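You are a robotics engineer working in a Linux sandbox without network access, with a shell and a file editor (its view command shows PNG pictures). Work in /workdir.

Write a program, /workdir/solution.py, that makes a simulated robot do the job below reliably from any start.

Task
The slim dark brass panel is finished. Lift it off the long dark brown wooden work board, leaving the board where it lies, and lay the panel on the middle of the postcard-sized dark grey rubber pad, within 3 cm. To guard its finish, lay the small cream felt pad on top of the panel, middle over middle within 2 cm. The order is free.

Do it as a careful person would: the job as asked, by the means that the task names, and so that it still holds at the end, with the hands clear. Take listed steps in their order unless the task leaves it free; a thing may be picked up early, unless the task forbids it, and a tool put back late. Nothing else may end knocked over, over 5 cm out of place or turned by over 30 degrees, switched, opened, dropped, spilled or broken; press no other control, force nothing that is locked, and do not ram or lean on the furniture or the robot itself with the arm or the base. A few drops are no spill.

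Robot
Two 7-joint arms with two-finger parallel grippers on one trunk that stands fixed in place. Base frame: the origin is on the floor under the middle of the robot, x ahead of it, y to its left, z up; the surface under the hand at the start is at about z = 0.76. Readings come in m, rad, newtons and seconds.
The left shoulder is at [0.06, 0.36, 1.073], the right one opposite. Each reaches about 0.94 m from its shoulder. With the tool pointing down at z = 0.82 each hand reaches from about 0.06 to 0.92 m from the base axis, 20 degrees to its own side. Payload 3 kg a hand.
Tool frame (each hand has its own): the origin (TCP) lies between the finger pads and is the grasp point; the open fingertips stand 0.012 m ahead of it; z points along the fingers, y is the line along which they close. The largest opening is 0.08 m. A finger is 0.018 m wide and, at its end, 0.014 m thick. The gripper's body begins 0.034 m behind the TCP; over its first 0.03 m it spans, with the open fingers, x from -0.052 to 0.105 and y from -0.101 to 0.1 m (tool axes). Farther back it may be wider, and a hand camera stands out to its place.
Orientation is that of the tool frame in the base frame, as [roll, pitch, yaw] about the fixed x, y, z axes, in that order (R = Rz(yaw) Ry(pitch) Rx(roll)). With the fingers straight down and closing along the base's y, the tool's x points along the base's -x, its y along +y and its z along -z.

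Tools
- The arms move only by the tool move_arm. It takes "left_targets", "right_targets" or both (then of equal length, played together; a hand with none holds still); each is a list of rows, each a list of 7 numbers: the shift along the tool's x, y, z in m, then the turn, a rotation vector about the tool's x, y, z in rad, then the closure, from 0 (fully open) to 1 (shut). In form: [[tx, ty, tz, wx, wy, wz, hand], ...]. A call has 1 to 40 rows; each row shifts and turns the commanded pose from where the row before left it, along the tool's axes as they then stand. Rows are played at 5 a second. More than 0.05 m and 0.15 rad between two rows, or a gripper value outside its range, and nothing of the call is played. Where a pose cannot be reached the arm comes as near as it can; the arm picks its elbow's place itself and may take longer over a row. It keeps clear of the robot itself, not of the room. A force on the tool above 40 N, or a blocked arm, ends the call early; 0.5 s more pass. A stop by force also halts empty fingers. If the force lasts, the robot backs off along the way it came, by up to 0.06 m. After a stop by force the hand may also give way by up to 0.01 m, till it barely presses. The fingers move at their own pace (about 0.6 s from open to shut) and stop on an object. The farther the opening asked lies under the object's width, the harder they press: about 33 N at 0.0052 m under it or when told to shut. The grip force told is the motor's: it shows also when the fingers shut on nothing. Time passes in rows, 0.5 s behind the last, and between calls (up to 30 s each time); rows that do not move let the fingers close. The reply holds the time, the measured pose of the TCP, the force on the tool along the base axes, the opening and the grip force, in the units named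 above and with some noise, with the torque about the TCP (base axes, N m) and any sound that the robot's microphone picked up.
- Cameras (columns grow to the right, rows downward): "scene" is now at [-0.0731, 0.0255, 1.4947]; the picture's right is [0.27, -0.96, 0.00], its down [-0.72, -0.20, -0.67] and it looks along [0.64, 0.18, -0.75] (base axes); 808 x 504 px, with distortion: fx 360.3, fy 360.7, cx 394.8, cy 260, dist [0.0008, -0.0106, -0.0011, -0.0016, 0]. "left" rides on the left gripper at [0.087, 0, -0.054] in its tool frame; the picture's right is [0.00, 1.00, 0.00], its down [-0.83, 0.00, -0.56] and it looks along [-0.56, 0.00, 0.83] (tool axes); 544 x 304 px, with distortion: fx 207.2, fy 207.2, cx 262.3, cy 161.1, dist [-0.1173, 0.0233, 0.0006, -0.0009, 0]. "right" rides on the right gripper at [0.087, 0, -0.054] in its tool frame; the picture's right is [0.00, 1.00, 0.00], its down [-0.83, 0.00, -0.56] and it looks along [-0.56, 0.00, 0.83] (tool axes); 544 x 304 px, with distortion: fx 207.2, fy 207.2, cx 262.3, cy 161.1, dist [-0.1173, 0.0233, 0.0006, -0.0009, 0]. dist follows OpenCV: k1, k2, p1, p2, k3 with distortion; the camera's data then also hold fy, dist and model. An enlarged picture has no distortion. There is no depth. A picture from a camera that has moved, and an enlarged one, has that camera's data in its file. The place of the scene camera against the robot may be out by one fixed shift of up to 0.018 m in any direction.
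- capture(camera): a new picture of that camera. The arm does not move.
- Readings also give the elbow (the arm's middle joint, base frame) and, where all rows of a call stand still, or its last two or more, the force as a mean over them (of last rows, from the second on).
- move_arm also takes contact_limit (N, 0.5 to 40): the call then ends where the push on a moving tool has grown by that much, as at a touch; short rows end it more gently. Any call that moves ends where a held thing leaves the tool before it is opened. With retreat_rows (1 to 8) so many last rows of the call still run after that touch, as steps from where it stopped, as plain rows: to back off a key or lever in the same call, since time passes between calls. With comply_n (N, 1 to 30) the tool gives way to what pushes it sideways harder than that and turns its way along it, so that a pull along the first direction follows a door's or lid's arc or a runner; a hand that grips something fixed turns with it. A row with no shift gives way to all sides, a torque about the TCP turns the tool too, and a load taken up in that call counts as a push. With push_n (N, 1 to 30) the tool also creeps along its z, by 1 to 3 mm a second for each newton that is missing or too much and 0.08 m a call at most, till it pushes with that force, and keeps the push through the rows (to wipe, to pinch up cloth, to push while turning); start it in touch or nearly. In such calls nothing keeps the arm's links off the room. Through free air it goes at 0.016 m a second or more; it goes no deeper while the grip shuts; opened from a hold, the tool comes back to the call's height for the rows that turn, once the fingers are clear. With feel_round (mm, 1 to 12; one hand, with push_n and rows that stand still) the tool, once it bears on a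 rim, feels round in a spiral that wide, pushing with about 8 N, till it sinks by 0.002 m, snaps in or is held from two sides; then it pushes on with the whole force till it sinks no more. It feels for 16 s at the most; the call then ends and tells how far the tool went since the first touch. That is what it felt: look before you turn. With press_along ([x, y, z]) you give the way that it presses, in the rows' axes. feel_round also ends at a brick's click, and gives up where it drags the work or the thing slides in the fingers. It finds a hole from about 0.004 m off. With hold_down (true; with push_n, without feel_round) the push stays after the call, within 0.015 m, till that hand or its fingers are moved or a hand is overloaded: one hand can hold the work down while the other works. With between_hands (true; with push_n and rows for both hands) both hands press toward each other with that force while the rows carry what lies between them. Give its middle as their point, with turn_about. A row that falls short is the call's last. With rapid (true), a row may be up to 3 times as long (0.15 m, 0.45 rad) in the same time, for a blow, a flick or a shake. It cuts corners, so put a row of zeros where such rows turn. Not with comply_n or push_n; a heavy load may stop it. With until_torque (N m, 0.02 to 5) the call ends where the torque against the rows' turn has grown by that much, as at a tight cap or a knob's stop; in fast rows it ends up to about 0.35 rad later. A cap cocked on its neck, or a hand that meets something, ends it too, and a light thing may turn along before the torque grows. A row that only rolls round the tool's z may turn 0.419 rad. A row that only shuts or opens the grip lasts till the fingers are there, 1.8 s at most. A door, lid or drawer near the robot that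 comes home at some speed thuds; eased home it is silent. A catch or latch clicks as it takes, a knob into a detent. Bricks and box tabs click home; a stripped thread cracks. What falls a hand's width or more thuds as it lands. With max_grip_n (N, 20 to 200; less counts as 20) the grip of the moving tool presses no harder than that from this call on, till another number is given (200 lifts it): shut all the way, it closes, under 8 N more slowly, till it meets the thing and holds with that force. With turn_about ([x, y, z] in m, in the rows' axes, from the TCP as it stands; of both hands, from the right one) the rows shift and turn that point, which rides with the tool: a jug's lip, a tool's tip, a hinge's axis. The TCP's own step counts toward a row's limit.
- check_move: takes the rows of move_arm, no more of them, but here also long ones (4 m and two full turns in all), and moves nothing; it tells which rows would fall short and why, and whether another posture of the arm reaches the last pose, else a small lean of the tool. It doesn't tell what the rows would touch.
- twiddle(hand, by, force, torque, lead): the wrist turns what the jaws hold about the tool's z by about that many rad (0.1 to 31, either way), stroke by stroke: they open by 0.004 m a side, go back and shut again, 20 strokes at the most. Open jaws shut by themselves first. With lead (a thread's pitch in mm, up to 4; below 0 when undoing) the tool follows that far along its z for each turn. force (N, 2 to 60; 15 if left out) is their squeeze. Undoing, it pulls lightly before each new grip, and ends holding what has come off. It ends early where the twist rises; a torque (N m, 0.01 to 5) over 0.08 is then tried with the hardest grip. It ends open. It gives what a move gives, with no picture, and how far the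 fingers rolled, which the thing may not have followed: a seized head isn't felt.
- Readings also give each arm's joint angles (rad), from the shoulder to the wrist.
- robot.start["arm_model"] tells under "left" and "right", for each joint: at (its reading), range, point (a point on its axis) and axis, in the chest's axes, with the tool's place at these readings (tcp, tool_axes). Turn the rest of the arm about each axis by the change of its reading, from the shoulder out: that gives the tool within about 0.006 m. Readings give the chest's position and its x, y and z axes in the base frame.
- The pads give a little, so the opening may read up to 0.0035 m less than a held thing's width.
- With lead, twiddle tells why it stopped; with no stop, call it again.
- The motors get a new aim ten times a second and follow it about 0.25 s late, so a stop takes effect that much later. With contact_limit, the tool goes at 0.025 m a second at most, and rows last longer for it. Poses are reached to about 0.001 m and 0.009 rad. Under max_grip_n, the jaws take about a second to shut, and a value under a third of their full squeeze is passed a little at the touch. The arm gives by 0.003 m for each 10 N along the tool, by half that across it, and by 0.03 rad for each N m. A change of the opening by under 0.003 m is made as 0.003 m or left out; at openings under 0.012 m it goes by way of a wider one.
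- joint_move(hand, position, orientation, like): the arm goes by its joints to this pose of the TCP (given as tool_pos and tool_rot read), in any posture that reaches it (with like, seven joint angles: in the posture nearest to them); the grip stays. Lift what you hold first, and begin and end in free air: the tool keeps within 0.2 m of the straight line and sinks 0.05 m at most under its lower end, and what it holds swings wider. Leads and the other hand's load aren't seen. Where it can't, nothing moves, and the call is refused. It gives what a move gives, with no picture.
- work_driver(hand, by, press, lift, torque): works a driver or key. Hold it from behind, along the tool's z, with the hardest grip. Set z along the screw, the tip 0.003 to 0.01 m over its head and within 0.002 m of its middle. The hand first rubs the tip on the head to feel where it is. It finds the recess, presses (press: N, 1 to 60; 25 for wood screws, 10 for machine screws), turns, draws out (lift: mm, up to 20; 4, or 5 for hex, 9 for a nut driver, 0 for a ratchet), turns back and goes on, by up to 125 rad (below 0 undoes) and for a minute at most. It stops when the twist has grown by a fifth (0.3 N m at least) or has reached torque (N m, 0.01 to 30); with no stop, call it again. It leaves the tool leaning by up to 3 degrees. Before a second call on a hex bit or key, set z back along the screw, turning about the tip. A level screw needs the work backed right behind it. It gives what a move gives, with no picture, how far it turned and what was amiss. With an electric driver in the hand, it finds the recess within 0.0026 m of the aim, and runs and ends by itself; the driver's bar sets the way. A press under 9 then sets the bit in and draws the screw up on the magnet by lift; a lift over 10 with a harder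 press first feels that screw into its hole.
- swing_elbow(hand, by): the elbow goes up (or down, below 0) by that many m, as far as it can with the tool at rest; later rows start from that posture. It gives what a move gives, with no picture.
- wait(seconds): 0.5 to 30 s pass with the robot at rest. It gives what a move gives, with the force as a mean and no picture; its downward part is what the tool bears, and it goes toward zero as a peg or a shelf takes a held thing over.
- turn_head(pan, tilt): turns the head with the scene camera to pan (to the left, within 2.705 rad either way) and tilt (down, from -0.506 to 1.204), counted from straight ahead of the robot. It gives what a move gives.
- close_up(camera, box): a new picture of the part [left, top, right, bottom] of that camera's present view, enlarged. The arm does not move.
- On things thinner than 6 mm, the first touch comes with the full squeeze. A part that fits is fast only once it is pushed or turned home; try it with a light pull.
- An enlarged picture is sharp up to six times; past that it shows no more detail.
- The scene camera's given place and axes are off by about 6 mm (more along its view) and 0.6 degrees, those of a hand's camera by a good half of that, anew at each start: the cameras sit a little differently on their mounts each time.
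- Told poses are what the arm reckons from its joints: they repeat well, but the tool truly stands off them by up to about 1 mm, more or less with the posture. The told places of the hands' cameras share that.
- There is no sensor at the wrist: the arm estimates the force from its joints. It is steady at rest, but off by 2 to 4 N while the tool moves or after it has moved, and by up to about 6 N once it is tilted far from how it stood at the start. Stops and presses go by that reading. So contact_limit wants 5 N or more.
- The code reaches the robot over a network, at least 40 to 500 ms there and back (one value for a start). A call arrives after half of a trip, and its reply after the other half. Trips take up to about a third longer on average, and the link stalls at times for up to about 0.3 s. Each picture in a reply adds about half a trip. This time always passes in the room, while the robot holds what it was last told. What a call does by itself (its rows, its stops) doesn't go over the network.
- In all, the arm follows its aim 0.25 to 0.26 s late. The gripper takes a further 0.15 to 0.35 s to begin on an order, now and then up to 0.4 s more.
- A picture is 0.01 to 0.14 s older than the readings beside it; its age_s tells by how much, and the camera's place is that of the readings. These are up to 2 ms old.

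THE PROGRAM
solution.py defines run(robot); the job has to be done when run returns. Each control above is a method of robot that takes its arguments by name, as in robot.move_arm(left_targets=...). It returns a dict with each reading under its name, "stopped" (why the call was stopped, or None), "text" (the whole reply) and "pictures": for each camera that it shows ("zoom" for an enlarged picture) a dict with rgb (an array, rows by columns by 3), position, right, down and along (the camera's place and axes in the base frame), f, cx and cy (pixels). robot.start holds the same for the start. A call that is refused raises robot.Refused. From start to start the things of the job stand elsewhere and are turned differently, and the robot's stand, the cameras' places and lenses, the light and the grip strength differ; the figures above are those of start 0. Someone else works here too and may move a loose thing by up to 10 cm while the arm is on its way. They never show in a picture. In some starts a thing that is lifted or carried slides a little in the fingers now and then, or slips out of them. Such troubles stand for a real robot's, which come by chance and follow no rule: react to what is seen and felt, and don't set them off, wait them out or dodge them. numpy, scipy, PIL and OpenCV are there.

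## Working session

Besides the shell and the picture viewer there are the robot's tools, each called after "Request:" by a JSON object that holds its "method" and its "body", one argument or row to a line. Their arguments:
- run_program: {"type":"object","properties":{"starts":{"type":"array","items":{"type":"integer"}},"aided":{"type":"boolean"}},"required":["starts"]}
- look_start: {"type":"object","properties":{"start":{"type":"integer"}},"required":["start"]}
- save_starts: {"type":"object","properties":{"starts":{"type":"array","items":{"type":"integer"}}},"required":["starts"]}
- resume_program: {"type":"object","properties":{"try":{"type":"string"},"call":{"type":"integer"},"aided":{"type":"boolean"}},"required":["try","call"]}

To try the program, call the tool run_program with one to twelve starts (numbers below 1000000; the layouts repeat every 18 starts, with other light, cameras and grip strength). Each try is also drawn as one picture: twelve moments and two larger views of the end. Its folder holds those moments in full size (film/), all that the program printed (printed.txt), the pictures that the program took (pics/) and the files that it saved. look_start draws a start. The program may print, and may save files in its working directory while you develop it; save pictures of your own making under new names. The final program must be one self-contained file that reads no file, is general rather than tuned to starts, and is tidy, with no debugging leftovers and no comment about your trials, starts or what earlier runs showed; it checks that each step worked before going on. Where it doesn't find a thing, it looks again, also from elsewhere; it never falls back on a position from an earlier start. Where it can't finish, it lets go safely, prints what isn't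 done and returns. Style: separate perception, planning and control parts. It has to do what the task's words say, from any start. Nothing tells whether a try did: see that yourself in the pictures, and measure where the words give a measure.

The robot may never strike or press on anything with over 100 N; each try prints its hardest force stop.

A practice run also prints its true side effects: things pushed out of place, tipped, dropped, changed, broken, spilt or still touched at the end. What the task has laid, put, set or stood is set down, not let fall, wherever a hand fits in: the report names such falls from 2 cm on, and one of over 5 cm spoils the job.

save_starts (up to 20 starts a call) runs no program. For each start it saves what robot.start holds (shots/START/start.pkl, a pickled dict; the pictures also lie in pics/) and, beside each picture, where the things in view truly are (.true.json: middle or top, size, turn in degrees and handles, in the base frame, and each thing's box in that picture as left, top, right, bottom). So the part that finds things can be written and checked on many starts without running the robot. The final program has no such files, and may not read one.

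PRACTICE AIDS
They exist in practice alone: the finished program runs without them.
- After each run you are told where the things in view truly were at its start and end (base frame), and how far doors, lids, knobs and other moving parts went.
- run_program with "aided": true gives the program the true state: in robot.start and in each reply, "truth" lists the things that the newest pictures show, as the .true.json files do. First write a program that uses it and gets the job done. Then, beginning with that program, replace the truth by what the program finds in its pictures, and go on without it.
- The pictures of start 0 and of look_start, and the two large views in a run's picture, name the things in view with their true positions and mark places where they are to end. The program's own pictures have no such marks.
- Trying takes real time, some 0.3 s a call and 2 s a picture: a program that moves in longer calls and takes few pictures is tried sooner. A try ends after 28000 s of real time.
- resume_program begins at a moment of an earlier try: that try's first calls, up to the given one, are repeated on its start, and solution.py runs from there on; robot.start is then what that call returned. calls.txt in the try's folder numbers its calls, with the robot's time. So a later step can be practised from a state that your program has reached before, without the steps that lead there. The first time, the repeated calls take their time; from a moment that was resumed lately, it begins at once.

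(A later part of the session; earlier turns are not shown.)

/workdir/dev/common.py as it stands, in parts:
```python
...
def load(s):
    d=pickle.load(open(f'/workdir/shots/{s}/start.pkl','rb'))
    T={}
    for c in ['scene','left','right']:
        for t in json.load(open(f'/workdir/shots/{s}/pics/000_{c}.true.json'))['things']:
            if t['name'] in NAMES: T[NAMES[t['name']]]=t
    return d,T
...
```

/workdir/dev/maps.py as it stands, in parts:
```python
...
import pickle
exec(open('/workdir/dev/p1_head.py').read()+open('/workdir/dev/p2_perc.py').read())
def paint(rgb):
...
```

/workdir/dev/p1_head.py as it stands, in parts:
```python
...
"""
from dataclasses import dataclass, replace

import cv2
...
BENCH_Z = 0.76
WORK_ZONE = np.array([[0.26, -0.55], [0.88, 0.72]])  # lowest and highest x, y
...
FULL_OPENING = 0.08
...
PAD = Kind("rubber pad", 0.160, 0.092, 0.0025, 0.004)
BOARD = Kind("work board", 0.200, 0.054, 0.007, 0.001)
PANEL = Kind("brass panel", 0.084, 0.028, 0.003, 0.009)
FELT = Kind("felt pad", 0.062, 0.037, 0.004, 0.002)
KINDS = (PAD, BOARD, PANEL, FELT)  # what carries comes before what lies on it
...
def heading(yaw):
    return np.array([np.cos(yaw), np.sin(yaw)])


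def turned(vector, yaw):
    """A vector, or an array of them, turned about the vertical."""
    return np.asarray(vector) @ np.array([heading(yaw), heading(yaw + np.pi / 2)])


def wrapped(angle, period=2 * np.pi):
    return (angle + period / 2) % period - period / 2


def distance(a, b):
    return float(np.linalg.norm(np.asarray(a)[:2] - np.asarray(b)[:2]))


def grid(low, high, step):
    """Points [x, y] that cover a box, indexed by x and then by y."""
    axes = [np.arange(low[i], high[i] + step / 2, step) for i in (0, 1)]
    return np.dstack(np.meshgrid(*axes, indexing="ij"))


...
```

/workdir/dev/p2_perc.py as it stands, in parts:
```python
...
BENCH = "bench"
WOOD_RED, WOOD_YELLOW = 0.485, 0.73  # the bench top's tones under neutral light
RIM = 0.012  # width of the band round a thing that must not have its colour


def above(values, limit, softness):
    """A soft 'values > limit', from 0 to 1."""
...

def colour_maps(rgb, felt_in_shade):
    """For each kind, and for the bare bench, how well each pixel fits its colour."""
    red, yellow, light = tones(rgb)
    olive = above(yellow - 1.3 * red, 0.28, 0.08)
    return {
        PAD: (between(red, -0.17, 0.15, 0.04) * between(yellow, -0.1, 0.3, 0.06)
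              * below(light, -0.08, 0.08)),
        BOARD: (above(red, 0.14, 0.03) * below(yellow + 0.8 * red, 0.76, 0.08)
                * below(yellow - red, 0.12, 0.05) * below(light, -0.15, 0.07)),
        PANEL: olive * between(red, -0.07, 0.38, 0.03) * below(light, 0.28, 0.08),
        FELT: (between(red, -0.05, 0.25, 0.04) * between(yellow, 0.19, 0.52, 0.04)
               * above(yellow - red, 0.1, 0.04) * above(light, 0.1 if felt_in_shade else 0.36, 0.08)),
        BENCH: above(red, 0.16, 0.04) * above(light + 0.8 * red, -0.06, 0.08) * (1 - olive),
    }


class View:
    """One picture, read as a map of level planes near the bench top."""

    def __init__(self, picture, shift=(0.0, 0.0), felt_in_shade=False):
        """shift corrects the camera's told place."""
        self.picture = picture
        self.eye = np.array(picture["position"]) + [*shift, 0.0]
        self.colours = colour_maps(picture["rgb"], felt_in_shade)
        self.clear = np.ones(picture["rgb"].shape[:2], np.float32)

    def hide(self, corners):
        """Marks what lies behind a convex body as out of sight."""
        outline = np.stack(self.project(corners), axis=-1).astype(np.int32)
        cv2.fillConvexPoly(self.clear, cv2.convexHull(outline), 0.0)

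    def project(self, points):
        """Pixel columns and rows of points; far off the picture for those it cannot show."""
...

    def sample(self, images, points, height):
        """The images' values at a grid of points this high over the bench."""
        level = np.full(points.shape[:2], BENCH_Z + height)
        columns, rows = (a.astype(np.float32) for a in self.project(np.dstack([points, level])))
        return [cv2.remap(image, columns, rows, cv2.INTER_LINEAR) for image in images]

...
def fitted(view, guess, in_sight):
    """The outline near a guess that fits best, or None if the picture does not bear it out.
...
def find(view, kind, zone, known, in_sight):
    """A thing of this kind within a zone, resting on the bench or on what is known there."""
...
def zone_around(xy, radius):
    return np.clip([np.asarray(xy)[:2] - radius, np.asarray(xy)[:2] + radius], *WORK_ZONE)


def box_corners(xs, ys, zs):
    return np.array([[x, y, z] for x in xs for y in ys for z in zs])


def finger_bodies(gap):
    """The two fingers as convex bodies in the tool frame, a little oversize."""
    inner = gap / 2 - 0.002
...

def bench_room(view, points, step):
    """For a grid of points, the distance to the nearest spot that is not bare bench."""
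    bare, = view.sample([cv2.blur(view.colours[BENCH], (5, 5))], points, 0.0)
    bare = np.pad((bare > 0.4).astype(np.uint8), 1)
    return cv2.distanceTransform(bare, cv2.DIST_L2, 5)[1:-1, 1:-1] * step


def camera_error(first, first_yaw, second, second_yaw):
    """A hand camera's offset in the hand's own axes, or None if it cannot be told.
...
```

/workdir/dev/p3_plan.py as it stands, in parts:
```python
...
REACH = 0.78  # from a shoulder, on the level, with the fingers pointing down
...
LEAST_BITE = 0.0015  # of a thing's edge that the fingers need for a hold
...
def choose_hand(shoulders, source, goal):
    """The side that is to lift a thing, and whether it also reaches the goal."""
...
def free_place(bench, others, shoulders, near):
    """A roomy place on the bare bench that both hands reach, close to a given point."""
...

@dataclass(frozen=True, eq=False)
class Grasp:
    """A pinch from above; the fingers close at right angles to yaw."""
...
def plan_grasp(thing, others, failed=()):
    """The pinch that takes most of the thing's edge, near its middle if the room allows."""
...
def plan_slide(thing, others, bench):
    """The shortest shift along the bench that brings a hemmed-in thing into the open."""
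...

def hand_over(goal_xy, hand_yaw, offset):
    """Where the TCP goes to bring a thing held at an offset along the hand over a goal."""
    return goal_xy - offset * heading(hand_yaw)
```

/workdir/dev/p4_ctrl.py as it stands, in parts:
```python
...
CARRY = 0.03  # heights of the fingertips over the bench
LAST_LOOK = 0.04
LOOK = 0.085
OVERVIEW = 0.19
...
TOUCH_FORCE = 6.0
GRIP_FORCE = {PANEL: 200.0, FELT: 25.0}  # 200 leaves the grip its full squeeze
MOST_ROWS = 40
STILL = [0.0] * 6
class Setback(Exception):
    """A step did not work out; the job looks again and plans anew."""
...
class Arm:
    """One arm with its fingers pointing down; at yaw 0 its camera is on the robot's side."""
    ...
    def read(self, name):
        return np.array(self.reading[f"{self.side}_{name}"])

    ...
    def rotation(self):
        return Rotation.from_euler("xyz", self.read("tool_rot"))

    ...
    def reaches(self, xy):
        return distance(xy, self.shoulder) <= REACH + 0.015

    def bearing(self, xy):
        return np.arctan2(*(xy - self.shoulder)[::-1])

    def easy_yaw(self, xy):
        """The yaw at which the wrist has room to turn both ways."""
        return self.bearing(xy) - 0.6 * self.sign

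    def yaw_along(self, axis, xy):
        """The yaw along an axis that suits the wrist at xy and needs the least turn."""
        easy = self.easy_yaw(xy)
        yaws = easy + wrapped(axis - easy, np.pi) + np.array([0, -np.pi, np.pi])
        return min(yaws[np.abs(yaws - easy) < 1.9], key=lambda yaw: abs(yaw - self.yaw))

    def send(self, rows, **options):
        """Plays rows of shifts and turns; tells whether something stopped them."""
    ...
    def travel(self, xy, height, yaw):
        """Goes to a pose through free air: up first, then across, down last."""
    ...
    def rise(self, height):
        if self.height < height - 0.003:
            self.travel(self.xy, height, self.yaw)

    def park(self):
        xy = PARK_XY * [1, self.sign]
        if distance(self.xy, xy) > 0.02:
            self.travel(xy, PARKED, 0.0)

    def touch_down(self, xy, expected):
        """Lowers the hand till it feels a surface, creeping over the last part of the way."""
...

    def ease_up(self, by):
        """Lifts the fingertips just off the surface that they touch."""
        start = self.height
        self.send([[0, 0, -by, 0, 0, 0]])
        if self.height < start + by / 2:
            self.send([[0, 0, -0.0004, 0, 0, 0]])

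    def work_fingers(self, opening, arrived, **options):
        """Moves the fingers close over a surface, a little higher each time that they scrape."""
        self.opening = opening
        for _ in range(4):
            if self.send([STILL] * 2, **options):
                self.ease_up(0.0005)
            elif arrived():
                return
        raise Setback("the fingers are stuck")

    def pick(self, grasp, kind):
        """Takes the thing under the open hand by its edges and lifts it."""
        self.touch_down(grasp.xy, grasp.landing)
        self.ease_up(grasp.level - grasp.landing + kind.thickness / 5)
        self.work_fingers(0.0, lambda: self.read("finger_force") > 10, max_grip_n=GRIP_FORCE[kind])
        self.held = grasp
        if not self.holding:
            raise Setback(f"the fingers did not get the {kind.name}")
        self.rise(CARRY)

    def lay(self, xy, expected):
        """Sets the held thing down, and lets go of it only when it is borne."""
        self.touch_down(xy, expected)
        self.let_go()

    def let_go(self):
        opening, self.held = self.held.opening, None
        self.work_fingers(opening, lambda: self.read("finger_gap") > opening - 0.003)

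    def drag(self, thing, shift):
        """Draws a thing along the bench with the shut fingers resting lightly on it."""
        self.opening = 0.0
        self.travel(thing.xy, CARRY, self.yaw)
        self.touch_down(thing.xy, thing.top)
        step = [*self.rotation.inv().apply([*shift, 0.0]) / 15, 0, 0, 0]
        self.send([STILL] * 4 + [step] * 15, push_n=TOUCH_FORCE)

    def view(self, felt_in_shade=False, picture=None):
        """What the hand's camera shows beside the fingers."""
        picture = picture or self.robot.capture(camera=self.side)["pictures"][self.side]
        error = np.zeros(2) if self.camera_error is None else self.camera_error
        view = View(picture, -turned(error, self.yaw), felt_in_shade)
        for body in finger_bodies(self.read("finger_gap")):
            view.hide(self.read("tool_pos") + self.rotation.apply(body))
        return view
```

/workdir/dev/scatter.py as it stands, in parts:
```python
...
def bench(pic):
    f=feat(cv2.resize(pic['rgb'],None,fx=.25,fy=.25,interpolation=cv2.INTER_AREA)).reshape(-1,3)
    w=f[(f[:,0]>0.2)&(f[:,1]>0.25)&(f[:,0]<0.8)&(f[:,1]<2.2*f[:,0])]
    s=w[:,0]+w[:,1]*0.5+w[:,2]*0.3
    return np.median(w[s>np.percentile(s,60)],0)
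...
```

```bash
cd /workdir; python3 - <<'E'
import re
p=open('dev/p1_head.py').read()
p=p.replace("from dataclasses import dataclass, replace\n","from contextlib import suppress\nfrom copy import copy\nfrom dataclasses import dataclass, replace\n")
open('dev/p1_head.py','w').write(p)

p=open('dev/p2_perc.py').read()
p=p.replace('''RIM = 0.012  # width of the band round a thing that must not have its colour
''','''RIM = 0.012  # width of the band round a thing that must not have its colour
MAY_MOVE = 0.12  # a thing is looked for this far round its last place
MAP_STEP = 0.005
''')
p=p.replace('''def colour_maps(rgb, felt_in_shade):''','''def colour_maps(rgb, felt_in_shade=False):''')
p=p.replace('''    def __init__(self, picture, shift=(0.0, 0.0), felt_in_shade=False):''','''    def __init__(self, picture, shift=(0.0, 0.0)):''')
p=p.replace('''        self.colours = colour_maps(picture["rgb"], felt_in_shade)
        self.clear = np.ones(picture["rgb"].shape[:2], np.float32)
''','''        self.colours = colour_maps(picture["rgb"])
        self.clear = np.ones(picture["rgb"].shape[:2], np.float32)

    def allowing_shade(self):
        """The same view with darker tones counted as felt."""
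        view = copy(self)
        view.colours = colour_maps(self.picture["rgb"], felt_in_shade=True)
        return view
''')
p=p.replace('''    def sample(self, images, points, height):''','''    def box_round(self, zone):
        """The part [left, top, right, bottom] of the picture that shows a zone of the bench."""
        pixels = np.stack(self.project(box_corners(*zone.T, [BENCH_Z])), axis=-1)
        pixels = np.clip(pixels, 0, np.array(self.clear.shape[::-1]) - 1).astype(int)
        return [*pixels.min(axis=0).tolist(), *pixels.max(axis=0).tolist()]

    def sample(self, images, points, height):''')
p=p.replace('''def box_corners(xs, ys, zs):
    return np.array([[x, y, z] for x in xs for y in ys for z in zs])


''','''def sightings(view, kinds, known, centre, radius):
    """The things of these kinds that a view shows near a place.

    A known thing may be half hidden or in shade; a new one has to show itself plainly.
    """
    seen = {}
    for kind in kinds:
        world, thing = {**known, **seen}, None
        if kind not in known:
            thing = find(view, kind, zone_around(centre, radius), world, 0.85)
        elif distance(known[kind].xy, centre) < radius:
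            zone = zone_around(known[kind].xy, MAY_MOVE)
            thing = (find(view, kind, zone, world, 0.5)
                     or find(view.allowing_shade(), kind, zone, world, 0.5))
        if thing is not None:
            seen[kind] = thing
    return seen


''')
p=p.replace('''def bench_room(view, points, step):
    """For a grid of points, the distance to the nearest spot that is not bare bench."""
    bare, = view.sample([cv2.blur(view.colours[BENCH], (5, 5))], points, 0.0)
    bare = np.pad((bare > 0.4).astype(np.uint8), 1)
    return cv2.distanceTransform(bare, cv2.DIST_L2, 5)[1:-1, 1:-1] * step
''','''def bench_room(view):
    """A map of the work zone: the distance to the nearest spot that is not bare bench."""
    bare, = view.sample([cv2.blur(view.colours[BENCH], (5, 5))], grid(*WORK_ZONE, MAP_STEP), 0.0)
    bare = np.pad((bare > 0.4).astype(np.uint8), 1)
    return cv2.distanceTransform(bare, cv2.DIST_L2, 5)[1:-1, 1:-1] * MAP_STEP
''')
open('dev/p2_perc.py','w').write(p)

p=open('dev/p1_head.py').read()
p=p.replace('''@dataclass(frozen=True, eq=False)
class Thing:''','''def box_corners(xs, ys, zs):
    return np.array([[x, y, z] for x in xs for y in ys for z in zs])


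@dataclass(frozen=True, eq=False)
class Thing:''')
open('dev/p1_head.py','w').write(p)

p=open('dev/p3_plan.py').read()
p=p[:p.index('def hand_over')]+'''def vantage(goal, yaw, reaches):
    """Where a loaded hand sees its goal: beside it, with the goal's near end in the picture.

    Of the two sides, the one farther from the bench's front edge is taken if it is in reach.
    """
    places = [goal.xy + turned([0.06 - goal.kind.length / 2, aside], yaw) for aside in (-0.045, 0.045)]
    return max(places, key=lambda xy: (reaches(xy), xy[0]))
'''
open('dev/p3_plan.py','w').write(p)

p=open('dev/p4_ctrl.py').read()
p=p[:p.index('    def view(self')]+'''    def withdraw(self):
        """Sets down whatever is in the fingers and lifts the empty hand."""
        if self.holding:
            with suppress(Setback):
                self.touch_down(self.xy, 0.0)
        self.held = None
        gap = self.read("finger_gap")
        if self.opening < gap - 0.004:
            self.open_to(min(gap + 0.014, FULL_OPENING))
        self.rise(LOOK)

    def view(self):
        """What the hand's camera shows beside the fingers."""
        picture = self.robot.capture(camera=self.side)["pictures"][self.side]
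        error = np.zeros(2) if self.camera_error is None else self.camera_error
        view = View(picture, -turned(error, self.yaw))
        for body in finger_bodies(self.read("finger_gap")):
            view.hide(self.read("tool_pos") + self.rotation.apply(body))
        return view
'''
p=p.replace('''        self.touch_down(xy, expected)
        self.let_go()

    def let_go(self):
        opening, self.held = self.held.opening, None
        self.work_fingers(opening, lambda: self.read("finger_gap") > opening - 0.003)
''','''        self.touch_down(xy, expected)
        grasp, self.held = self.held, None
        self.open_to(grasp.opening)
        self.rise(LOOK)
''')
p=p.replace('''    def pick(self, grasp, kind):''','''    def open_to(self, opening):
        self.work_fingers(opening, lambda: self.read("finger_gap") > opening - 0.003)

    def pick(self, grasp, kind):''')
p=p.replace('''        self.send([STILL] * 4 + [step] * 15, push_n=TOUCH_FORCE)
''','''        self.send([STILL] * 4 + [step] * 15, push_n=TOUCH_FORCE)
        self.rise(LOOK)
''')
open('dev/p4_ctrl.py','w').write(p)
E
cat > dev/p5_job.py <<'E'


# ----------------------------------------------------------------------- job

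NEEDED = (PAD, FELT, PANEL)
ROUNDS = 16


class Lost(Exception):
    """A thing is nowhere to be found."""


class Job:
    def __init__(self, robot):
        self.robot = robot
        self.arms = {side: Arm(robot, side) for side in ("left", "right")}
        self.shoulders = {side: arm.shoulder for side, arm in self.arms.items()}
        self.arm = self.arms["left"]  # the one at work; the other stays parked
        self.known = {}  # things as a hand's camera saw them last
        self.hints = {kind: [] for kind in NEEDED}  # where to look for those that are not known
        self.bench = None
        self.laid = set()
        self.tried = []

    def use(self, side):
        if self.arm.side != side:
            self.arm.park()
            self.arm = self.arms[side]
        return self.arm

    def others(self, kind):
        return [thing for thing in self.known.values() if thing.kind != kind]

    def look(self, kinds=KINDS, centre=None, radius=0.17):
        """Notes the things that the working hand's camera shows, and returns them."""
        centre = self.arm.xy if centre is None else centre
        seen = sightings(self.arm.view(), kinds, self.known, centre, radius)
        self.known.update(seen)
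        return seen

    def look_at(self, *kinds):
        seen = self.look()
        for kind in kinds:
            if kind not in seen:
                raise Setback(f"the {kind.name} is not where it should be")
        return seen

    def forget(self):
        """Keeps no more of what was seen than a hint; what was in the hand lies near it."""
        for kind in NEEDED:
            self.hints[kind] = [self.known[kind].xy if kind in self.known else self.arm.xy]
        self.known = {}

    def survey(self):
        """Takes hints and a map of the bare bench from the head camera, with the arms aside."""
        for arm in self.arms.values():
            arm.park()
        self.robot.turn_head(pan=0.1, tilt=0.85)
        whole = View(self.robot.capture(camera="scene")["pictures"]["scene"])
        self.bench = bench_room(whole)
        self.hints = {kind: [] for kind in NEEDED}
        for y in (-0.2, 0.35):
            zone = zone_around([WORK_ZONE[:, 0].mean(), y], 0.37)
            zoom = View(self.robot.close_up(camera="scene", box=whole.box_round(zone))["pictures"]["zoom"])
            for kind in NEEDED:
                thing = find(zoom, kind, zone, {}, 0.85) or find(whole, kind, zone, {}, 0.85)
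                if thing is not None:
                    self.hints[kind].append(thing.xy)

    def places_to_look(self, kind):
        """Places and heights: round the hints, round fresh ones, then all over the bench."""
        for fresh in (False, True):
            if fresh:
                self.survey()
            for xy in self.hints[kind]:
                yield xy, OVERVIEW
                yield xy, LOOK
        for y in (-0.4, -0.15, 0.1, 0.35, 0.6):
            for x in (0.45, 0.7):
                yield np.array([x, y]), OVERVIEW

    def locate(self, kind):
        for xy, height in self.places_to_look(kind):
            nearest, _ = choose_hand(self.shoulders, xy, xy)
            arm = self.arm if distance(xy, self.arm.shoulder) < REACH else self.use(nearest)
            yaw = arm.bearing(xy)
            arm.opening = FULL_OPENING
            with suppress(Setback):
                arm.travel(xy - height / 2 * heading(yaw), height, yaw)
                if kind in self.look(centre=xy, radius=0.2):
                    return
        raise Lost(f"the {kind.name} is nowhere to be seen")

    def hover(self, kind, height, turn=0.0):
        """Holds the open hand over the best grasp of a thing, or turned from it."""
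        arm, grasp = self.arm, plan_grasp(self.known[kind], self.others(kind), self.tried)
        if not arm.reaches(grasp.xy):
            raise Setback(f"the {kind.name} is out of this hand's reach")
        arm.opening = grasp.opening
        arm.travel(grasp.xy, height, arm.yaw_along(grasp.yaw + turn, grasp.xy))
        return grasp

    def calibrate(self, kind):
        """Finds how far the hand's camera is off by looking at a thing from two sides."""
        looks = []
        self.arm.camera_error = None
        for turn in (np.pi / 2, 0.0):
            self.hover(kind, LOOK, turn)
            looks += [self.look_at(kind), self.arm.yaw]
        self.arm.camera_error = camera_error(*looks)

    def approach(self, kind):
        """Comes down over a thing, following it if it is moved, and returns the grasp."""
        self.calibrate(kind)
        for _ in range(5):
            before = self.known[kind]
            self.hover(kind, LAST_LOOK)
            if distance(self.look_at(kind)[kind].xy, before.xy) < 0.008:
                return self.hover(kind, LAST_LOOK)
        raise Setback(f"the {kind.name} does not lie still")

    def sight(self, goal, turn):
        """Carries the load to its goal and finds that again, turning the camera round if need be."""
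        arm = self.arm
        for _ in range(3):
            before = self.known[goal]
            yaw = arm.yaw_along(before.yaw - turn, before.xy)
            place = vantage(before, yaw, arm.reaches)
            for view_yaw in (yaw, *(arm.easy_yaw(place) + np.array([-2.0, 0.0, 2.0]))):
                arm.travel(place, CARRY, view_yaw)
                if self.look([goal]):
                    break
            if not arm.reaches(self.known[goal].xy):
                raise Setback(f"the {goal.name} is out of this hand's reach")
            if distance(self.known[goal].xy, before.xy) < 0.015:
                break
        return self.known[goal]

    def set_down(self, place, turn, offset):
        """Lays the load at a place; turn and offset tell how it was taken."""
        arm = self.arm
        yaw = arm.yaw_along(place.yaw - turn, place.xy)
        arm.travel(place.xy - turned(offset, yaw), CARRY, yaw)
        in_hand = fitted(arm.view().allowing_shade(), replace(place, base=arm.height), 0.4)
        slide = 0.0 if in_hand is None else (in_hand.xy - place.xy) @ heading(yaw)
        arm.lay(arm.xy - slide * heading(yaw), place.base)
        self.known[place.kind] = place

    def transfer(self, kind, goal):
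        """Moves a thing onto its goal; with none, or none in reach, onto the bare bench."""
        source = self.known[kind].xy
        target = self.known[goal or kind].xy
        side, in_reach = choose_hand(self.shoulders, source, target)
        arm = self.use(side)
        grasp = self.approach(kind)
        self.laid.discard(kind)
        if grasp.bite < LEAST_BITE:
            arm.drag(self.known[kind], plan_slide(self.known[kind], self.others(kind), self.bench))
            self.look_at(kind)
            return
        self.tried.append(grasp)
        thing = self.known.pop(kind)
        turn, offset = wrapped(thing.yaw - arm.yaw, np.pi), turned(thing.xy - arm.xy, -arm.yaw)
        arm.pick(grasp, kind)
        if goal is not None and in_reach:
            carrier = self.sight(goal, turn)
            self.set_down(Thing(kind, carrier.xy, carrier.yaw, carrier.top), turn, offset)
            self.laid.add(kind)
            self.look_at(kind, goal, PAD)
        else:
            xy = free_place(self.bench, self.others(kind), self.shoulders, (source + target) / 2)
            self.set_down(Thing(kind, xy, thing.yaw), turn, offset)
            self.look_at(kind)

    def work(self):
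        """Looks, moves a thing and looks again, till all is seen in place or the rounds are up."""
        for _ in range(ROUNDS):
            try:
                self.arm.withdraw()
                for kind in NEEDED:
                    if kind not in self.known:
                        self.locate(kind)
                move = next_move(self.known, self.laid)
                if move is None:
                    return
                self.transfer(*move)
            except (Setback, self.robot.Refused) as trouble:
                print(f"Looking again: {trouble}.")
                self.forget()

    def stand_clear(self):
        with suppress(Setback, self.robot.Refused):
            self.arm.withdraw()
            self.arm.rise(OVERVIEW)

    def report(self):
        seen = all(kind in self.known for kind in NEEDED)
        for in_place, text in ((panel_in_place, "the panel lies on the middle of the rubber pad"),
                               (felt_in_place, "the felt pad lies on the middle of the panel")):
            print(f"Done: {text}." if seen and in_place(self.known) else f"Not done or not seen: {text}.")


def run(robot):
    job = Job(robot)
    try:
        job.work()
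    except Lost as trouble:
        print(f"Giving up: {trouble}.")
    job.stand_clear()
    job.report()
E
cat > dev/dbg.py <<'E'


# ======================= DEV WRAPPER =======================
import pickle as _pk, time as _tm
_LOG=[]
_NM={'brass control plate':PANEL,'parts pad':PAD,'felt pad':FELT,'rosewood blank':BOARD}
_T={}
class _R:
    def __init__(s,r): s.r=r; s.start=r.start; s.Refused=r.Refused; s.t=0
    def __getattr__(s,n):
        f=getattr(s.r,n)
        def g(**k):
            o=f(**k)
            for t in o.get('truth') or []:
                if t['name'] in _NM: _T[_NM[t['name']]]=t
            if 'time' in o: s.t=o['time']
            if n=='move_arm' and o['stopped'] and 'as much as' not in o['stopped']: print('   STOP',o['time'],o['stopped'][:110])
            return o
        return g
_view=Arm.view
def _v(self):
    v=_view(self)
    _LOG.append(dict(pic=v.picture,hand=self.side,pos=self.read('tool_pos'),rot=self.read('tool_rot'),gap=float(self.read('finger_gap')),T={k.name:t for k,t in _T.items()},held=self.held is not None,err=self.camera_error))
    return v
Arm.view=_v
_s=sightings
def sightings(view,kinds,known,centre,radius):
    t0=_tm.process_time(); seen=_s(view,kinds,known,centre,radius); l=_LOG[-1]
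    l.update(kinds=[k.name for k in kinds],known={k.name:(t.xy,t.yaw,t.base) for k,t in known.items()},centre=centre,radius=radius,seen={k.name:(t.xy,t.yaw,t.base) for k,t in seen.items()})
    if VERBOSE:
        def d(k,t):
            e=(t.xy-_T[k]['centre'][:2])*1e3 if k in _T else None
            return f"{k.name.split()[-2][:2]}({t.xy[0]:.3f},{t.xy[1]:.3f}"+(f" e{e[0]:.0f},{e[1]:.0f})" if e is not None else ")")
        print(f" L{len(_LOG)-1} {l['hand'][0]} z{l['pos'][2]:.2f}",' '.join(d(k,t) for k,t in seen.items()),f"{_tm.process_time()-t0:.1f}s")
    return seen
def _wrap(cls,name,fn):
    o=getattr(cls,name)
    def w(self,*a,**k):
        r=o(self,*a,**k); fn(self,r,*a); return r
    setattr(cls,name,w)
_wrap(Arm,'touch_down',lambda s,r,xy,e:VERBOSE and print(f"  touch {s.height*1e3:.1f} exp {e*1e3:.1f} t={s.reading['time']}"))
_wrap(Arm,'work_fingers',lambda s,r,*a:VERBOSE and print(f"  fingers h{s.height*1e3:.1f} gap {s.read('finger_gap')} F {s.read('finger_force')}"))
_wrap(Job,'calibrate',lambda s,r,*a:VERBOSE and print("  cal",None if s.arm.camera_error is None else (s.arm.camera_error*1e3).round(1)))
_wrap(Job,'survey',lambda s,r:VERBOSE and print("  hints",{k.name[:4]:np.round(v,2).tolist() for k,v in s.hints.items()}))
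_nm=next_move
def next_move(known,laid):
    m=_nm(known,laid); print('MOVE',m and [k and k.name for k in m]); return m
_run=run
def run(robot):
    r=_R(robot)
    try: _run(r)
    finally:
        print('t',r.t,'looks',len(_LOG)); _pk.dump(_LOG,open('log.pkl','wb'))
E
cat > dev/build.sh <<'E'
#!/bin/bash
# build.sh [final|dbg|quiet] [extra.py]
cd /workdir/dev
cat p1_head.py p2_perc.py p3_plan.py p4_ctrl.py p5_job.py > ../solution.py
if [ "$1" = dbg ]; then echo "VERBOSE=True" >> ../solution.py; cat dbg.py $2 >> ../solution.py; fi
if [ "$1" = quiet ]; then echo "VERBOSE=False" >> ../solution.py; cat dbg.py $2 >> ../solution.py; fi
python3 -c "import ast;ast.parse(open('/workdir/solution.py').read())" && wc -l ../solution.py
E
chmod +x dev/build.sh; dev/build.sh dbg; python3 -m pyflakes solution.py 2>&1 | head
```

```text
964 ../solution.py
python3.13: No module named pyflakes
```

Request:
{"method": "run_program", "body": {
  "starts": [0,8],
  "aided": true
}}

```text
start 0: the program ran to its end; ended at 237 s after 142 calls; force stops 0; side effects: none; picture: runs/008_start0/film.png
truly, at the start (base frame, m): brass control plate middle [0.58, -0.022, 0.768], turned -90.0 degrees; parts pad middle [0.654, 0.433, 0.761], turned 177.0 degrees; felt pad middle [0.627, 0.13, 0.762], turned -90.0 degrees; rosewood blank middle [0.58, -0.022, 0.763], turned -90.0 degrees; guitar pick middle [0.781, 0.358, 0.761], turned 60.0 degrees; guitar pick middle [0.783, 0.484, 0.761], turned -40.0 degrees; sanding block middle [0.82, -0.152, 0.773], turned -20.0 degrees; guitar pick middle [0.809, 0.428, 0.761], turned 10.0 degrees; guitar pick middle [0.798, 0.541, 0.761], turned -90.0 degrees; guitar jack plug middle [0.88, 0.478, 0.767], turned 177.0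 degrees
truly, at the end (base frame, m): brass control plate middle [0.66, 0.44, 0.764], turned -1.0 degrees; parts pad middle [0.654, 0.433, 0.761], turned 177.0 degrees; felt pad middle [0.67, 0.445, 0.767], turned 4.0 degrees; guitar pick middle [0.783, 0.484, 0.761], turned -40.0 degrees; guitar pick middle [0.781, 0.358, 0.761], turned 60.0 degrees; guitar pick middle [0.809, 0.428, 0.761], turned 10.0 degrees; guitar pick middle [0.798, 0.541, 0.761], turned -90.0 degrees; guitar jack plug middle [0.88, 0.478, 0.767], turned 177.0 degrees; foam wax applicator middle [0.97, 0.51, 0.773]; buffing cloth middle [0.853, 0.128, 0.763], its own corners [[0.746, 0.224, 0.763], [0.754, 0.027, 0.763], [0.953, 0.035, 0.763], [0.945, 0.232, 0.763]], 100% lying open; wax tin middle [1.065, 0.46, 0.769], turned -90.0 degrees
truly, parts that move: guitar bass knob turns from 0 (shut) to 300 (open) degrees: 300 at the start, 300 to 300 on the way, 300 at the end; guitar tone knob turns from 0 (shut) to 300 (open) degrees: 300 at the start, 300 to 300 on the way, 300 at the end; guitar volume knob turns from 0 (shut) to 300 (open) degrees: 300 at the start, 300 to 300 on the way, 300 at the end

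 L15 l z0.80 ru(0.655,0.439 e1,6) 0.1s
   STOP 105.1 stopped in row 14 (left hand): the held thing left the tool; the commanded pose is now the measured one
Looking again: the thing has slipped out of the fingers.
 L17 l z0.96 ru(0.652,0.434 e-2,1) br(0.658,0.439 e-3,1) 0.2s
 L18 l z0.96 wo(0.577,-0.015 e-3,7) fe(0.625,0.132 e-2,2) 0.2s
MOVE ['brass panel', 'rubber pad']
 L19 l z0.86 ru(0.652,0.435 e-2,2) br(0.659,0.440 e-2,2) 0.2s
 L20 l z0.86 ru(0.656,0.434 e2,1) br(0.660,0.439 e-1,1) 0.2s
  cal [ 0.8 -1.7]
 L21 l z0.81 ru(0.655,0.436 e1,3) br(0.658,0.440 e-3,2) 0.1s
  touch 3.0 exp 2.5 t=128.2
  fingers h3.7 gap 0.0268 F 32.9
 L22 l z0.80 ru(0.656,0.441 e2,8) 0.1s
  touch 3.7 exp 2.5 t=139.8
  fingers h3.7 gap 0.0418 F 0.0
 L24 l z0.86 ru(0.655,0.436 e1,3) br(0.659,0.443 e-1,3) 0.2s
MOVE ['felt pad', 'brass panel']
 L25 l z0.86 wo(0.580,-0.018 e-0,4) fe(0.627,0.131 e0,1) 0.2s
 L26 l z0.86 wo(0.579,-0.011 e-1,11) fe(0.626,0.132 e-1,2) 0.1s
  cal [ 0.8 -1.1]
 L27 l z0.81 fe(0.627,0.133 e0,3) 0.3s
  touch 0.4 exp 0.0 t=158.6
  fingers h1.5 gap 0.0343 F 23.0
   STOP 163.9 stopped in row 4 (left hand): the held thing left the tool; the commanded pose is now the measured one
Looking again: the thing has slipped out of the fingers.
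  fingers h30.4 gap 0.0418 F 0.0
 L28 l z0.96 ru(0.652,0.434 e-2,1) br(0.657,0.441 e-3,1) 0.2s
 L29 l z0.96 wo(0.577,-0.012 e-3,10) fe(0.626,0.151 e-3,3) 0.2s
MOVE ['felt pad', 'brass panel']
 L30 l z0.86 fe(0.629,0.149 e-0,1) 0.1s
 L31 l z0.86 wo(0.578,-0.011 e-2,11) fe(0.628,0.150 e-1,2) 0.2s
  cal [ 0.2 -0.9]
 L32 l z0.81 fe(0.628,0.151 e-1,3) 0.3s
  touch 0.5 exp 0.0 t=190.0
  fingers h1.3 gap 0.0343 F 22.4
   STOP 196.2 stopped in row 7 (left hand): the held thing left the tool; the commanded pose is now the measured one
Looking again: the thing has slipped out of the fingers.
  fingers h30.4 gap 0.0221 F 0.0
 L33 l z0.96 ru(0.653,0.434 e-1,1) br(0.657,0.441 e-3,1) fe(0.637,0.252 e-3,5) 0.3s
MOVE ['felt pad', 'brass panel']
 L34 l z0.86 fe(0.640,0.248 e0,1) 0.1s
 L35 l z0.86 fe(0.639,0.247 e-1,0) 0.1s
  cal [ 0.6 -0.6]
 L36 l z0.81 fe(0.639,0.249 e-1,2) 0.1s
  touch 0.1 exp 0.0 t=218.3
  fingers h1.3 gap 0.0343 F 22.4
 L37 l z0.80 br(0.661,0.444 e1,4) 0.1s
  touch 6.4 exp 5.5 t=231.3
  fingers h6.4 gap 0.0514 F 0.0
 L39 l z0.86 ru(0.655,0.435 e1,2) br(0.660,0.444 e0,4) fe(0.666,0.445 e-4,0) 0.3s
MOVE None
Done: the panel lies on the middle of the rubber pad.
Done: the felt pad lies on the middle of the panel.
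t 237.0 looks 40

start 8: the program ran to its end; ended at 145 s after 71 calls; force stops 0; side effects: none; picture: runs/008_start8/film.png
truly, at the start (base frame, m): brass control plate middle [0.58, -0.191, 0.768], turned -90.0 degrees; parts pad middle [0.574, 0.279, 0.761], turned 149.0 degrees; felt pad middle [0.696, -0.246, 0.762], turned -90.0 degrees; rosewood blank middle [0.58, -0.191, 0.763], turned -90.0 degrees; guitar pick middle [0.781, 0.358, 0.761], turned 60.0 degrees; buffing cloth middle [0.853, 0.128, 0.763], its own corners [[0.746, 0.224, 0.763], [0.754, 0.027, 0.763], [0.953, 0.035, 0.763], [0.945, 0.232, 0.763]], 100% lying open; guitar pick middle [0.809, 0.428, 0.761], turned 10.0 degrees; guitar pick middle [0.783, 0.484, 0.761], turned -40.0 degrees; sanding block middle [0.82, -0.321, 0.773], turned -20.0 degrees; guitar jack plug middle [0.88, 0.478, 0.767], turned 177.0 degrees; guitar pick middle [0.798, 0.541, 0.761], turned -90.0 degrees; cross screwdriver middle [0.8, -0.51, 0.775], turned -82.0 degrees
truly, at the end (base frame, m): brass control plate middle [0.578, 0.279, 0.764], turned -30.0 degrees; parts pad middle [0.574, 0.279, 0.761], turned 149.0 degrees; felt pad middle [0.582, 0.279, 0.767], turned -26.0 degrees; guitar pick middle [0.781, 0.358, 0.761], turned 60.0 degrees; guitar pick middle [0.809, 0.428, 0.761], turned 10.0 degrees; guitar pick middle [0.783, 0.484, 0.761], turned -40.0 degrees; buffing cloth middle [0.853, 0.128, 0.763], its own corners [[0.746, 0.224, 0.763], [0.754, 0.027, 0.763], [0.953, 0.035, 0.763], [0.945, 0.232, 0.763]], 100% lying open; guitar pick middle [0.798, 0.541, 0.761], turned -90.0 degrees; guitar jack plug middle [0.88, 0.478, 0.767], turned 177.0 degrees
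  hints {'rubb': [[0.57, 0.29]], 'felt': [[0.69, -0.24]], 'bras': [[0.58, -0.19]]}
 L0 l z0.96 ru(0.572,0.278 e-2,-1) 0.2s
 L1 r z0.96 wo(0.586,-0.191 e6,0) br(0.586,-0.191 e6,0) fe(0.701,-0.245 e5,1) 0.3s
MOVE ['brass panel', 'rubber pad']
 L2 l z0.85 wo(0.579,-0.191 e-1,-0) br(0.579,-0.192 e-1,-1) 0.3s
 L3 l z0.86 wo(0.579,-0.185 e-1,6) br(0.579,-0.188 e-1,3) fe(0.694,-0.242 e-2,4) 0.2s
  cal [-1.7 -2. ]
 L4 l z0.81 wo(0.581,-0.187 e1,4) br(0.581,-0.190 e1,1) fe(0.697,-0.244 e1,2) 0.2s
  touch 7.2 exp 7.0 t=42.6
  fingers h8.4 gap 0.0269 F 34.6
 L5 l z0.80 ru(0.576,0.281 e2,2) 0.1s
  touch 3.6 exp 2.5 t=58.3
  fingers h3.6 gap 0.0419 F 0.0
 L7 l z0.86 ru(0.574,0.280 e0,1) br(0.578,0.281 e-0,2) 0.2s
MOVE ['felt pad', 'brass panel']
 L8 r z0.86 fe(0.701,-0.246 e5,-0) 0.3s
 L9 r z0.86 wo(0.584,-0.186 e4,5) fe(0.696,-0.242 e-0,4) 0.1s
  cal [4.5 1.2]
 L10 r z0.81 wo(0.586,-0.191 e6,0) fe(0.696,-0.247 e-0,-1) 0.2s
  touch 0.1 exp 0.0 t=84.2
  fingers h1.0 gap 0.0344 F 21.1
  touch 0.7 exp 0.0 t=97.6
  fingers h0.7 gap 0.0513 F 0.1
 L12 r z0.86 fe(0.642,0.022 e-0,-2) 0.1s
MOVE ['felt pad', 'brass panel']
 L13 l z0.86 fe(0.641,0.023 e-1,-1) 0.0s
 L14 l z0.86 fe(0.640,0.027 e-2,3) 0.0s
  cal [-1.5 -2.4]
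 L15 l z0.81 fe(0.643,0.025 e1,1) 0.0s
  touch 0.4 exp 0.0 t=125.2
  fingers h1.3 gap 0.0343 F 24.2
 L16 l z0.80 br(0.579,0.281 e1,2) 0.1s
  touch 6.5 exp 5.5 t=139.5
  fingers h6.5 gap 0.0513 F 0.1
 L18 l z0.86 ru(0.574,0.281 e0,2) br(0.578,0.282 e-0,3) fe(0.582,0.281 e-0,2) 0.2s
MOVE None
Done: the panel lies on the middle of the rubber pad.
Done: the felt pad lies on the middle of the panel.
t 145.2 looks 19
```

```bash
cd /workdir; head -40 runs/008_start0/printed.txt; cat > dev/inhand.py <<'E'
import sys,pickle
src=''.join(open(f'/workdir/dev/{f}.py').read() for f in ('p1_head','p2_perc'))
exec(src)
K={k.name:k for k in KINDS}
def mkview(l):
    yaw=l['rot'][2]-np.pi
    v=View(l['pic'],-turned(np.zeros(2) if l['err'] is None else l['err'],yaw)); R=Rotation.from_euler('xyz',l['rot'])
    for b in finger_bodies(l['gap']): v.hide(l['pos']+R.apply(b))
    return v,yaw
if __name__=='__main__':
  tiles=[]
  for fn in sys.argv[1:]:
    for i,l in enumerate(pickle.load(open(fn,'rb'))):
        if l['held'] and 'kinds' not in l:
            k=PANEL if l['gap']<0.031 else FELT
            v,yaw=mkview(l); h=l['pos'][2]-FINGERTIP-BENCH_Z
            t=fitted(v.allowing_shade(),Thing(k,l['pos'][:2],yaw,h),0.4)
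            tr=l['T'].get(k.name)
            print(fn,i,k.name,'meas',None if t is None else (turned(t.xy-l['pos'][:2],-yaw)*1e3).round(1),'true',tr and (turned(np.array(tr['centre'][:2])-l['pos'][:2],-yaw)*1e3).round(1),tr and (round((tr['centre'][2]-k.thickness/2-BENCH_Z-h)*1e3,1),tr['tilt']),'err',l['err'])
            im=l['pic']['rgb'].copy()
            if t is not None:
                c=t.xy+turned(np.array([[1,1],[1,-1],[-1,-1],[-1,1]])*[k.length/2,k.width/2],t.yaw)
                cv2.polylines(im,[np.stack(v.project(np.c_[c,np.full(4,BENCH_Z+t.top)]),-1).astype(np.int32)],True,(255,0,0),1)
            tiles.append(im)
  while len(tiles)%3: tiles.append(tiles[0]*0)
  cv2.imwrite('/workdir/my/z.png',np.vstack([np.hstack(tiles[i:i+3]) for i in range(0,min(len(tiles),12),3)])[...,::-1])
E
python3 dev/inhand.py runs/008_start*/log.pkl
```

```text
  hints {'rubb': [[0.64, 0.44]], 'felt': [[0.62, 0.14], [0.62, 0.14]], 'bras': [[0.57, -0.02], [0.58, -0.02]]}
 L0 l z0.96 ru(0.653,0.433 e-1,0) 0.2s
 L1 l z0.96 wo(0.577,-0.014 e-3,8) br(0.578,-0.016 e-2,6) fe(0.625,0.131 e-2,1) 0.2s
MOVE ['brass panel', 'rubber pad']
 L2 l z0.86 wo(0.580,-0.008 e-0,14) br(0.580,-0.021 e-0,1) fe(0.627,0.127 e0,-3) 0.2s
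 L3 l z0.86 wo(0.579,-0.013 e-1,9) br(0.579,-0.020 e-1,2) 0.2s
  cal [-0.3 -0.6]
 L4 l z0.81 wo(0.580,-0.011 e-0,11) br(0.579,-0.019 e-1,3) 0.3s
  touch 7.3 exp 7.0 t=30.4
  fingers h8.4 gap 0.0268 F 33.3
   STOP 36.9 stopped in row 9 (left hand): the held thing left the tool; the commanded pose is now the measured one
Looking again: the thing has slipped out of the fingers.
 L5 l z0.96 ru(0.653,0.434 e-1,1) 0.2s
 L6 l z0.96 wo(0.578,-0.012 e-2,10) br(0.601,0.118 e2,1) fe(0.624,0.130 e-3,-1) 0.2s
MOVE ['brass panel', 'rubber pad']
 L7 l z0.86 wo(0.579,-0.019 e-1,3) br(0.602,0.119 e3,2) fe(0.625,0.128 e-2,-3) 0.2s
 L8 l z0.86 br(0.600,0.116 e1,-1) fe(0.624,0.129 e-3,-2) 0.4s
  cal [ 0.9 -0.8]
 L9 l z0.81 br(0.600,0.117 e1,-0) fe(0.623,0.130 e-4,-1) 0.4s
  touch 4.2 exp 4.0 t=61.1
  fingers h5.0 gap 0.0268 F 32.8
   STOP 66.8 stopped in row 5 (left hand): the held thing left the tool; the commanded pose is now the measured one
Looking again: the thing has slipped out of the fingers.
 L10 l z0.96 ru(0.652,0.434 e-2,1) 0.2s
 L11 l z0.96 wo(0.577,-0.014 e-3,8) br(0.606,0.185 e-0,-1) fe(0.625,0.136 e-2,6) 0.3s
MOVE ['brass panel', 'rubber pad']
 L12 l z0.86 br(0.608,0.186 e2,-0) fe(0.626,0.137 e-1,7) 0.2s
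 L13 l z0.86 br(0.607,0.184 e1,-2) fe(0.625,0.136 e-2,6) 0.1s
  cal [ 0.8 -0.7]
 L14 l z0.81 br(0.606,0.185 e0,-1) fe(0.623,0.138 e-4,8) 0.1s
  touch 0.5 exp 0.0 t=91.2
  fingers h1.6 gap 0.0268 F 32.8
 L15 l z0.80 ru(0.655,0.439 e1,6) 0.1s
   STOP 105.1 stopped in row 14 (left hand): the held thing left the tool; the commanded pose is now the measured one
Looking again: the thing has slipped out of the fingers.
 L17 l z0.96 ru(0.652,0.434 e-2,1) br(0.658,0.439 e-3,1) 0.2s
 L18 l z0.96 wo(0.577,-0.015 e-3,7) fe(0.625,0.132 e-2,2) 0.2s
MOVE ['brass panel', 'rubber pad']
 L19 l z0.86 ru(0.652,0.435 e-2,2) br(0.659,0.440 e-2,2) 0.2s
 L20 l z0.86 ru(0.656,0.434 e2,1) br(0.660,0.439 e-1,1) 0.2s
runs/008_start0/log.pkl 16 brass panel meas [-6.4  0.7] true [-0.7 -0.2] (np.float64(-3.6), 5) err [ 0.00079992 -0.00074791]
runs/008_start0/log.pkl 23 brass panel meas [-2.6  2.4] true [3.  0.3] (np.float64(-1.6), 0) err [ 0.0008001  -0.00173884]
runs/008_start0/log.pkl 38 felt pad meas [-4.8 -0.1] true [ 3.5 -0.3] (np.float64(-1.0), 0) err [ 0.00056967 -0.00058332]
runs/008_start8/log.pkl 6 brass panel meas [-0.1  1.6] true [ 2.8 -0.4] (np.float64(-1.6), 0) err [-0.00169851 -0.00202483]
runs/008_start8/log.pkl 11 felt pad meas [-1.2 -0.9] true [ 2.9 -1.1] (np.float64(-1.1), 1) err [0.00448577 0.00121987]
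runs/008_start8/log.pkl 17 felt pad meas [-5.3  1.7] true [-1.4  0. ] (np.float64(-1.0), 1) err [-0.00152343 -0.00238701]
```

View /workdir/my/z.png

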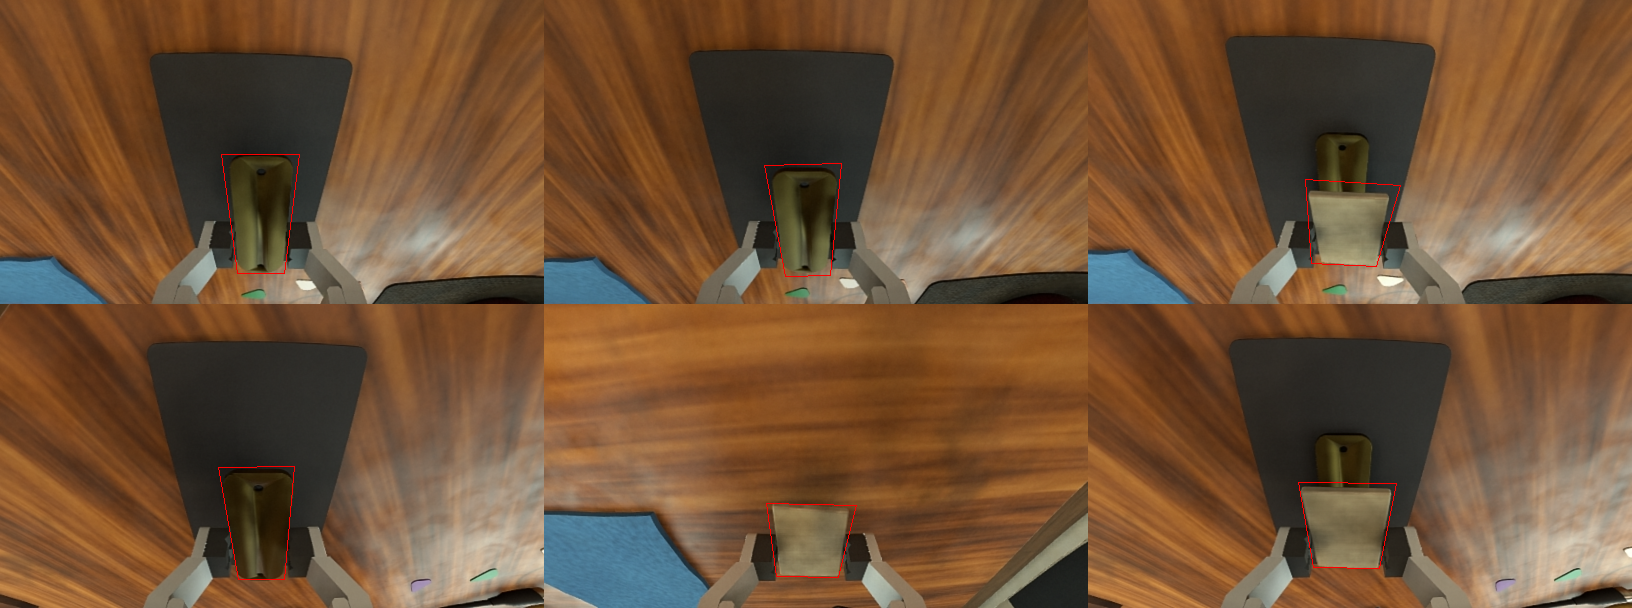

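```bash
cd /workdir; ls runs/008_start0; tail -5 runs/008_start0/calls.txt | cut -c1-250; grep -n "passed" runs/007_start13/calls.txt runs/007_start9/calls.txt | cut -c1-400; python3 - <<'E'
p=open('dev/p5_job.py').read()
old=p[p.index("        arm.travel(place.xy - turned(offset, yaw), CARRY, yaw)"):p.index("        self.known[place.kind] = place")]
p=p.replace(old,'''        xy = place.xy - turned(offset, yaw)
        arm.travel(xy, CARRY, yaw)
        arm.lay(xy, place.base)
''').replace("ROUNDS = 16","ROUNDS = 30")
open('dev/p5_job.py','w').write(p)
p=open('dev/p4_ctrl.py').read()
old=p[p.index("    def ease_up(self"):p.index("    def work_fingers")]
p=p.replace(old,'''    def ease_up(self, by):
        self.send([[0, 0, -by, 0, 0, 0]])

''').replace("grasp.landing + kind.thickness / 5)","grasp.landing + FINGER_CLEARANCE)").replace("self.ease_up(0.0005)","self.ease_up(FINGER_CLEARANCE)")
p=p.replace("MOST_ROWS = 40","FINGER_CLEARANCE = 0.0005  # between the fingertips and the surface that they close over\nMOST_ROWS = 40")
open('dev/p4_ctrl.py','w').write(p)
p=open('dev/dbg.py').read()
p=p.replace('''        print('t',r.t,'looks',len(_LOG)); _pk''','''        if len(_T)>2:
            c={k:np.array(t['centre']) for k,t in _T.items()}
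            print('RESULT panel-pad',((c[PANEL]-c[PAD])*1e3).round(1),'felt-panel',((c[FELT]-c[PANEL])*1e3).round(1))
        print('t',r.t,'looks',len(_LOG),'rises',_RISE); _pk''')
p=p.replace("_nm=next_move",'''_RISE=[]
def _td(s,r,xy,e): s._h0=s.height
_wrap(Arm,'touch_down',_td)
_wrap(Arm,'work_fingers',lambda s,r,o,*a:o==0 and _RISE.append(round(float(s.height-s._h0)*1e3,1)))
_nm=next_move''').replace("print('MOVE',m and [k and k.name for k in m])","VERBOSE and print('MOVE',m and [k and k.name for k in m])")
open('dev/dbg.py','w').write(p)
E
dev/build.sh quiet
```

```text
calls.txt
film
film.png
log.pkl
pics
printed.txt
solution.py
138 231.3 s move_arm
139 232.8 s move_arm
140 234.3 s move_arm
141 234.5 s capture
142 237.0 s move_arm
967 ../solution.py
```

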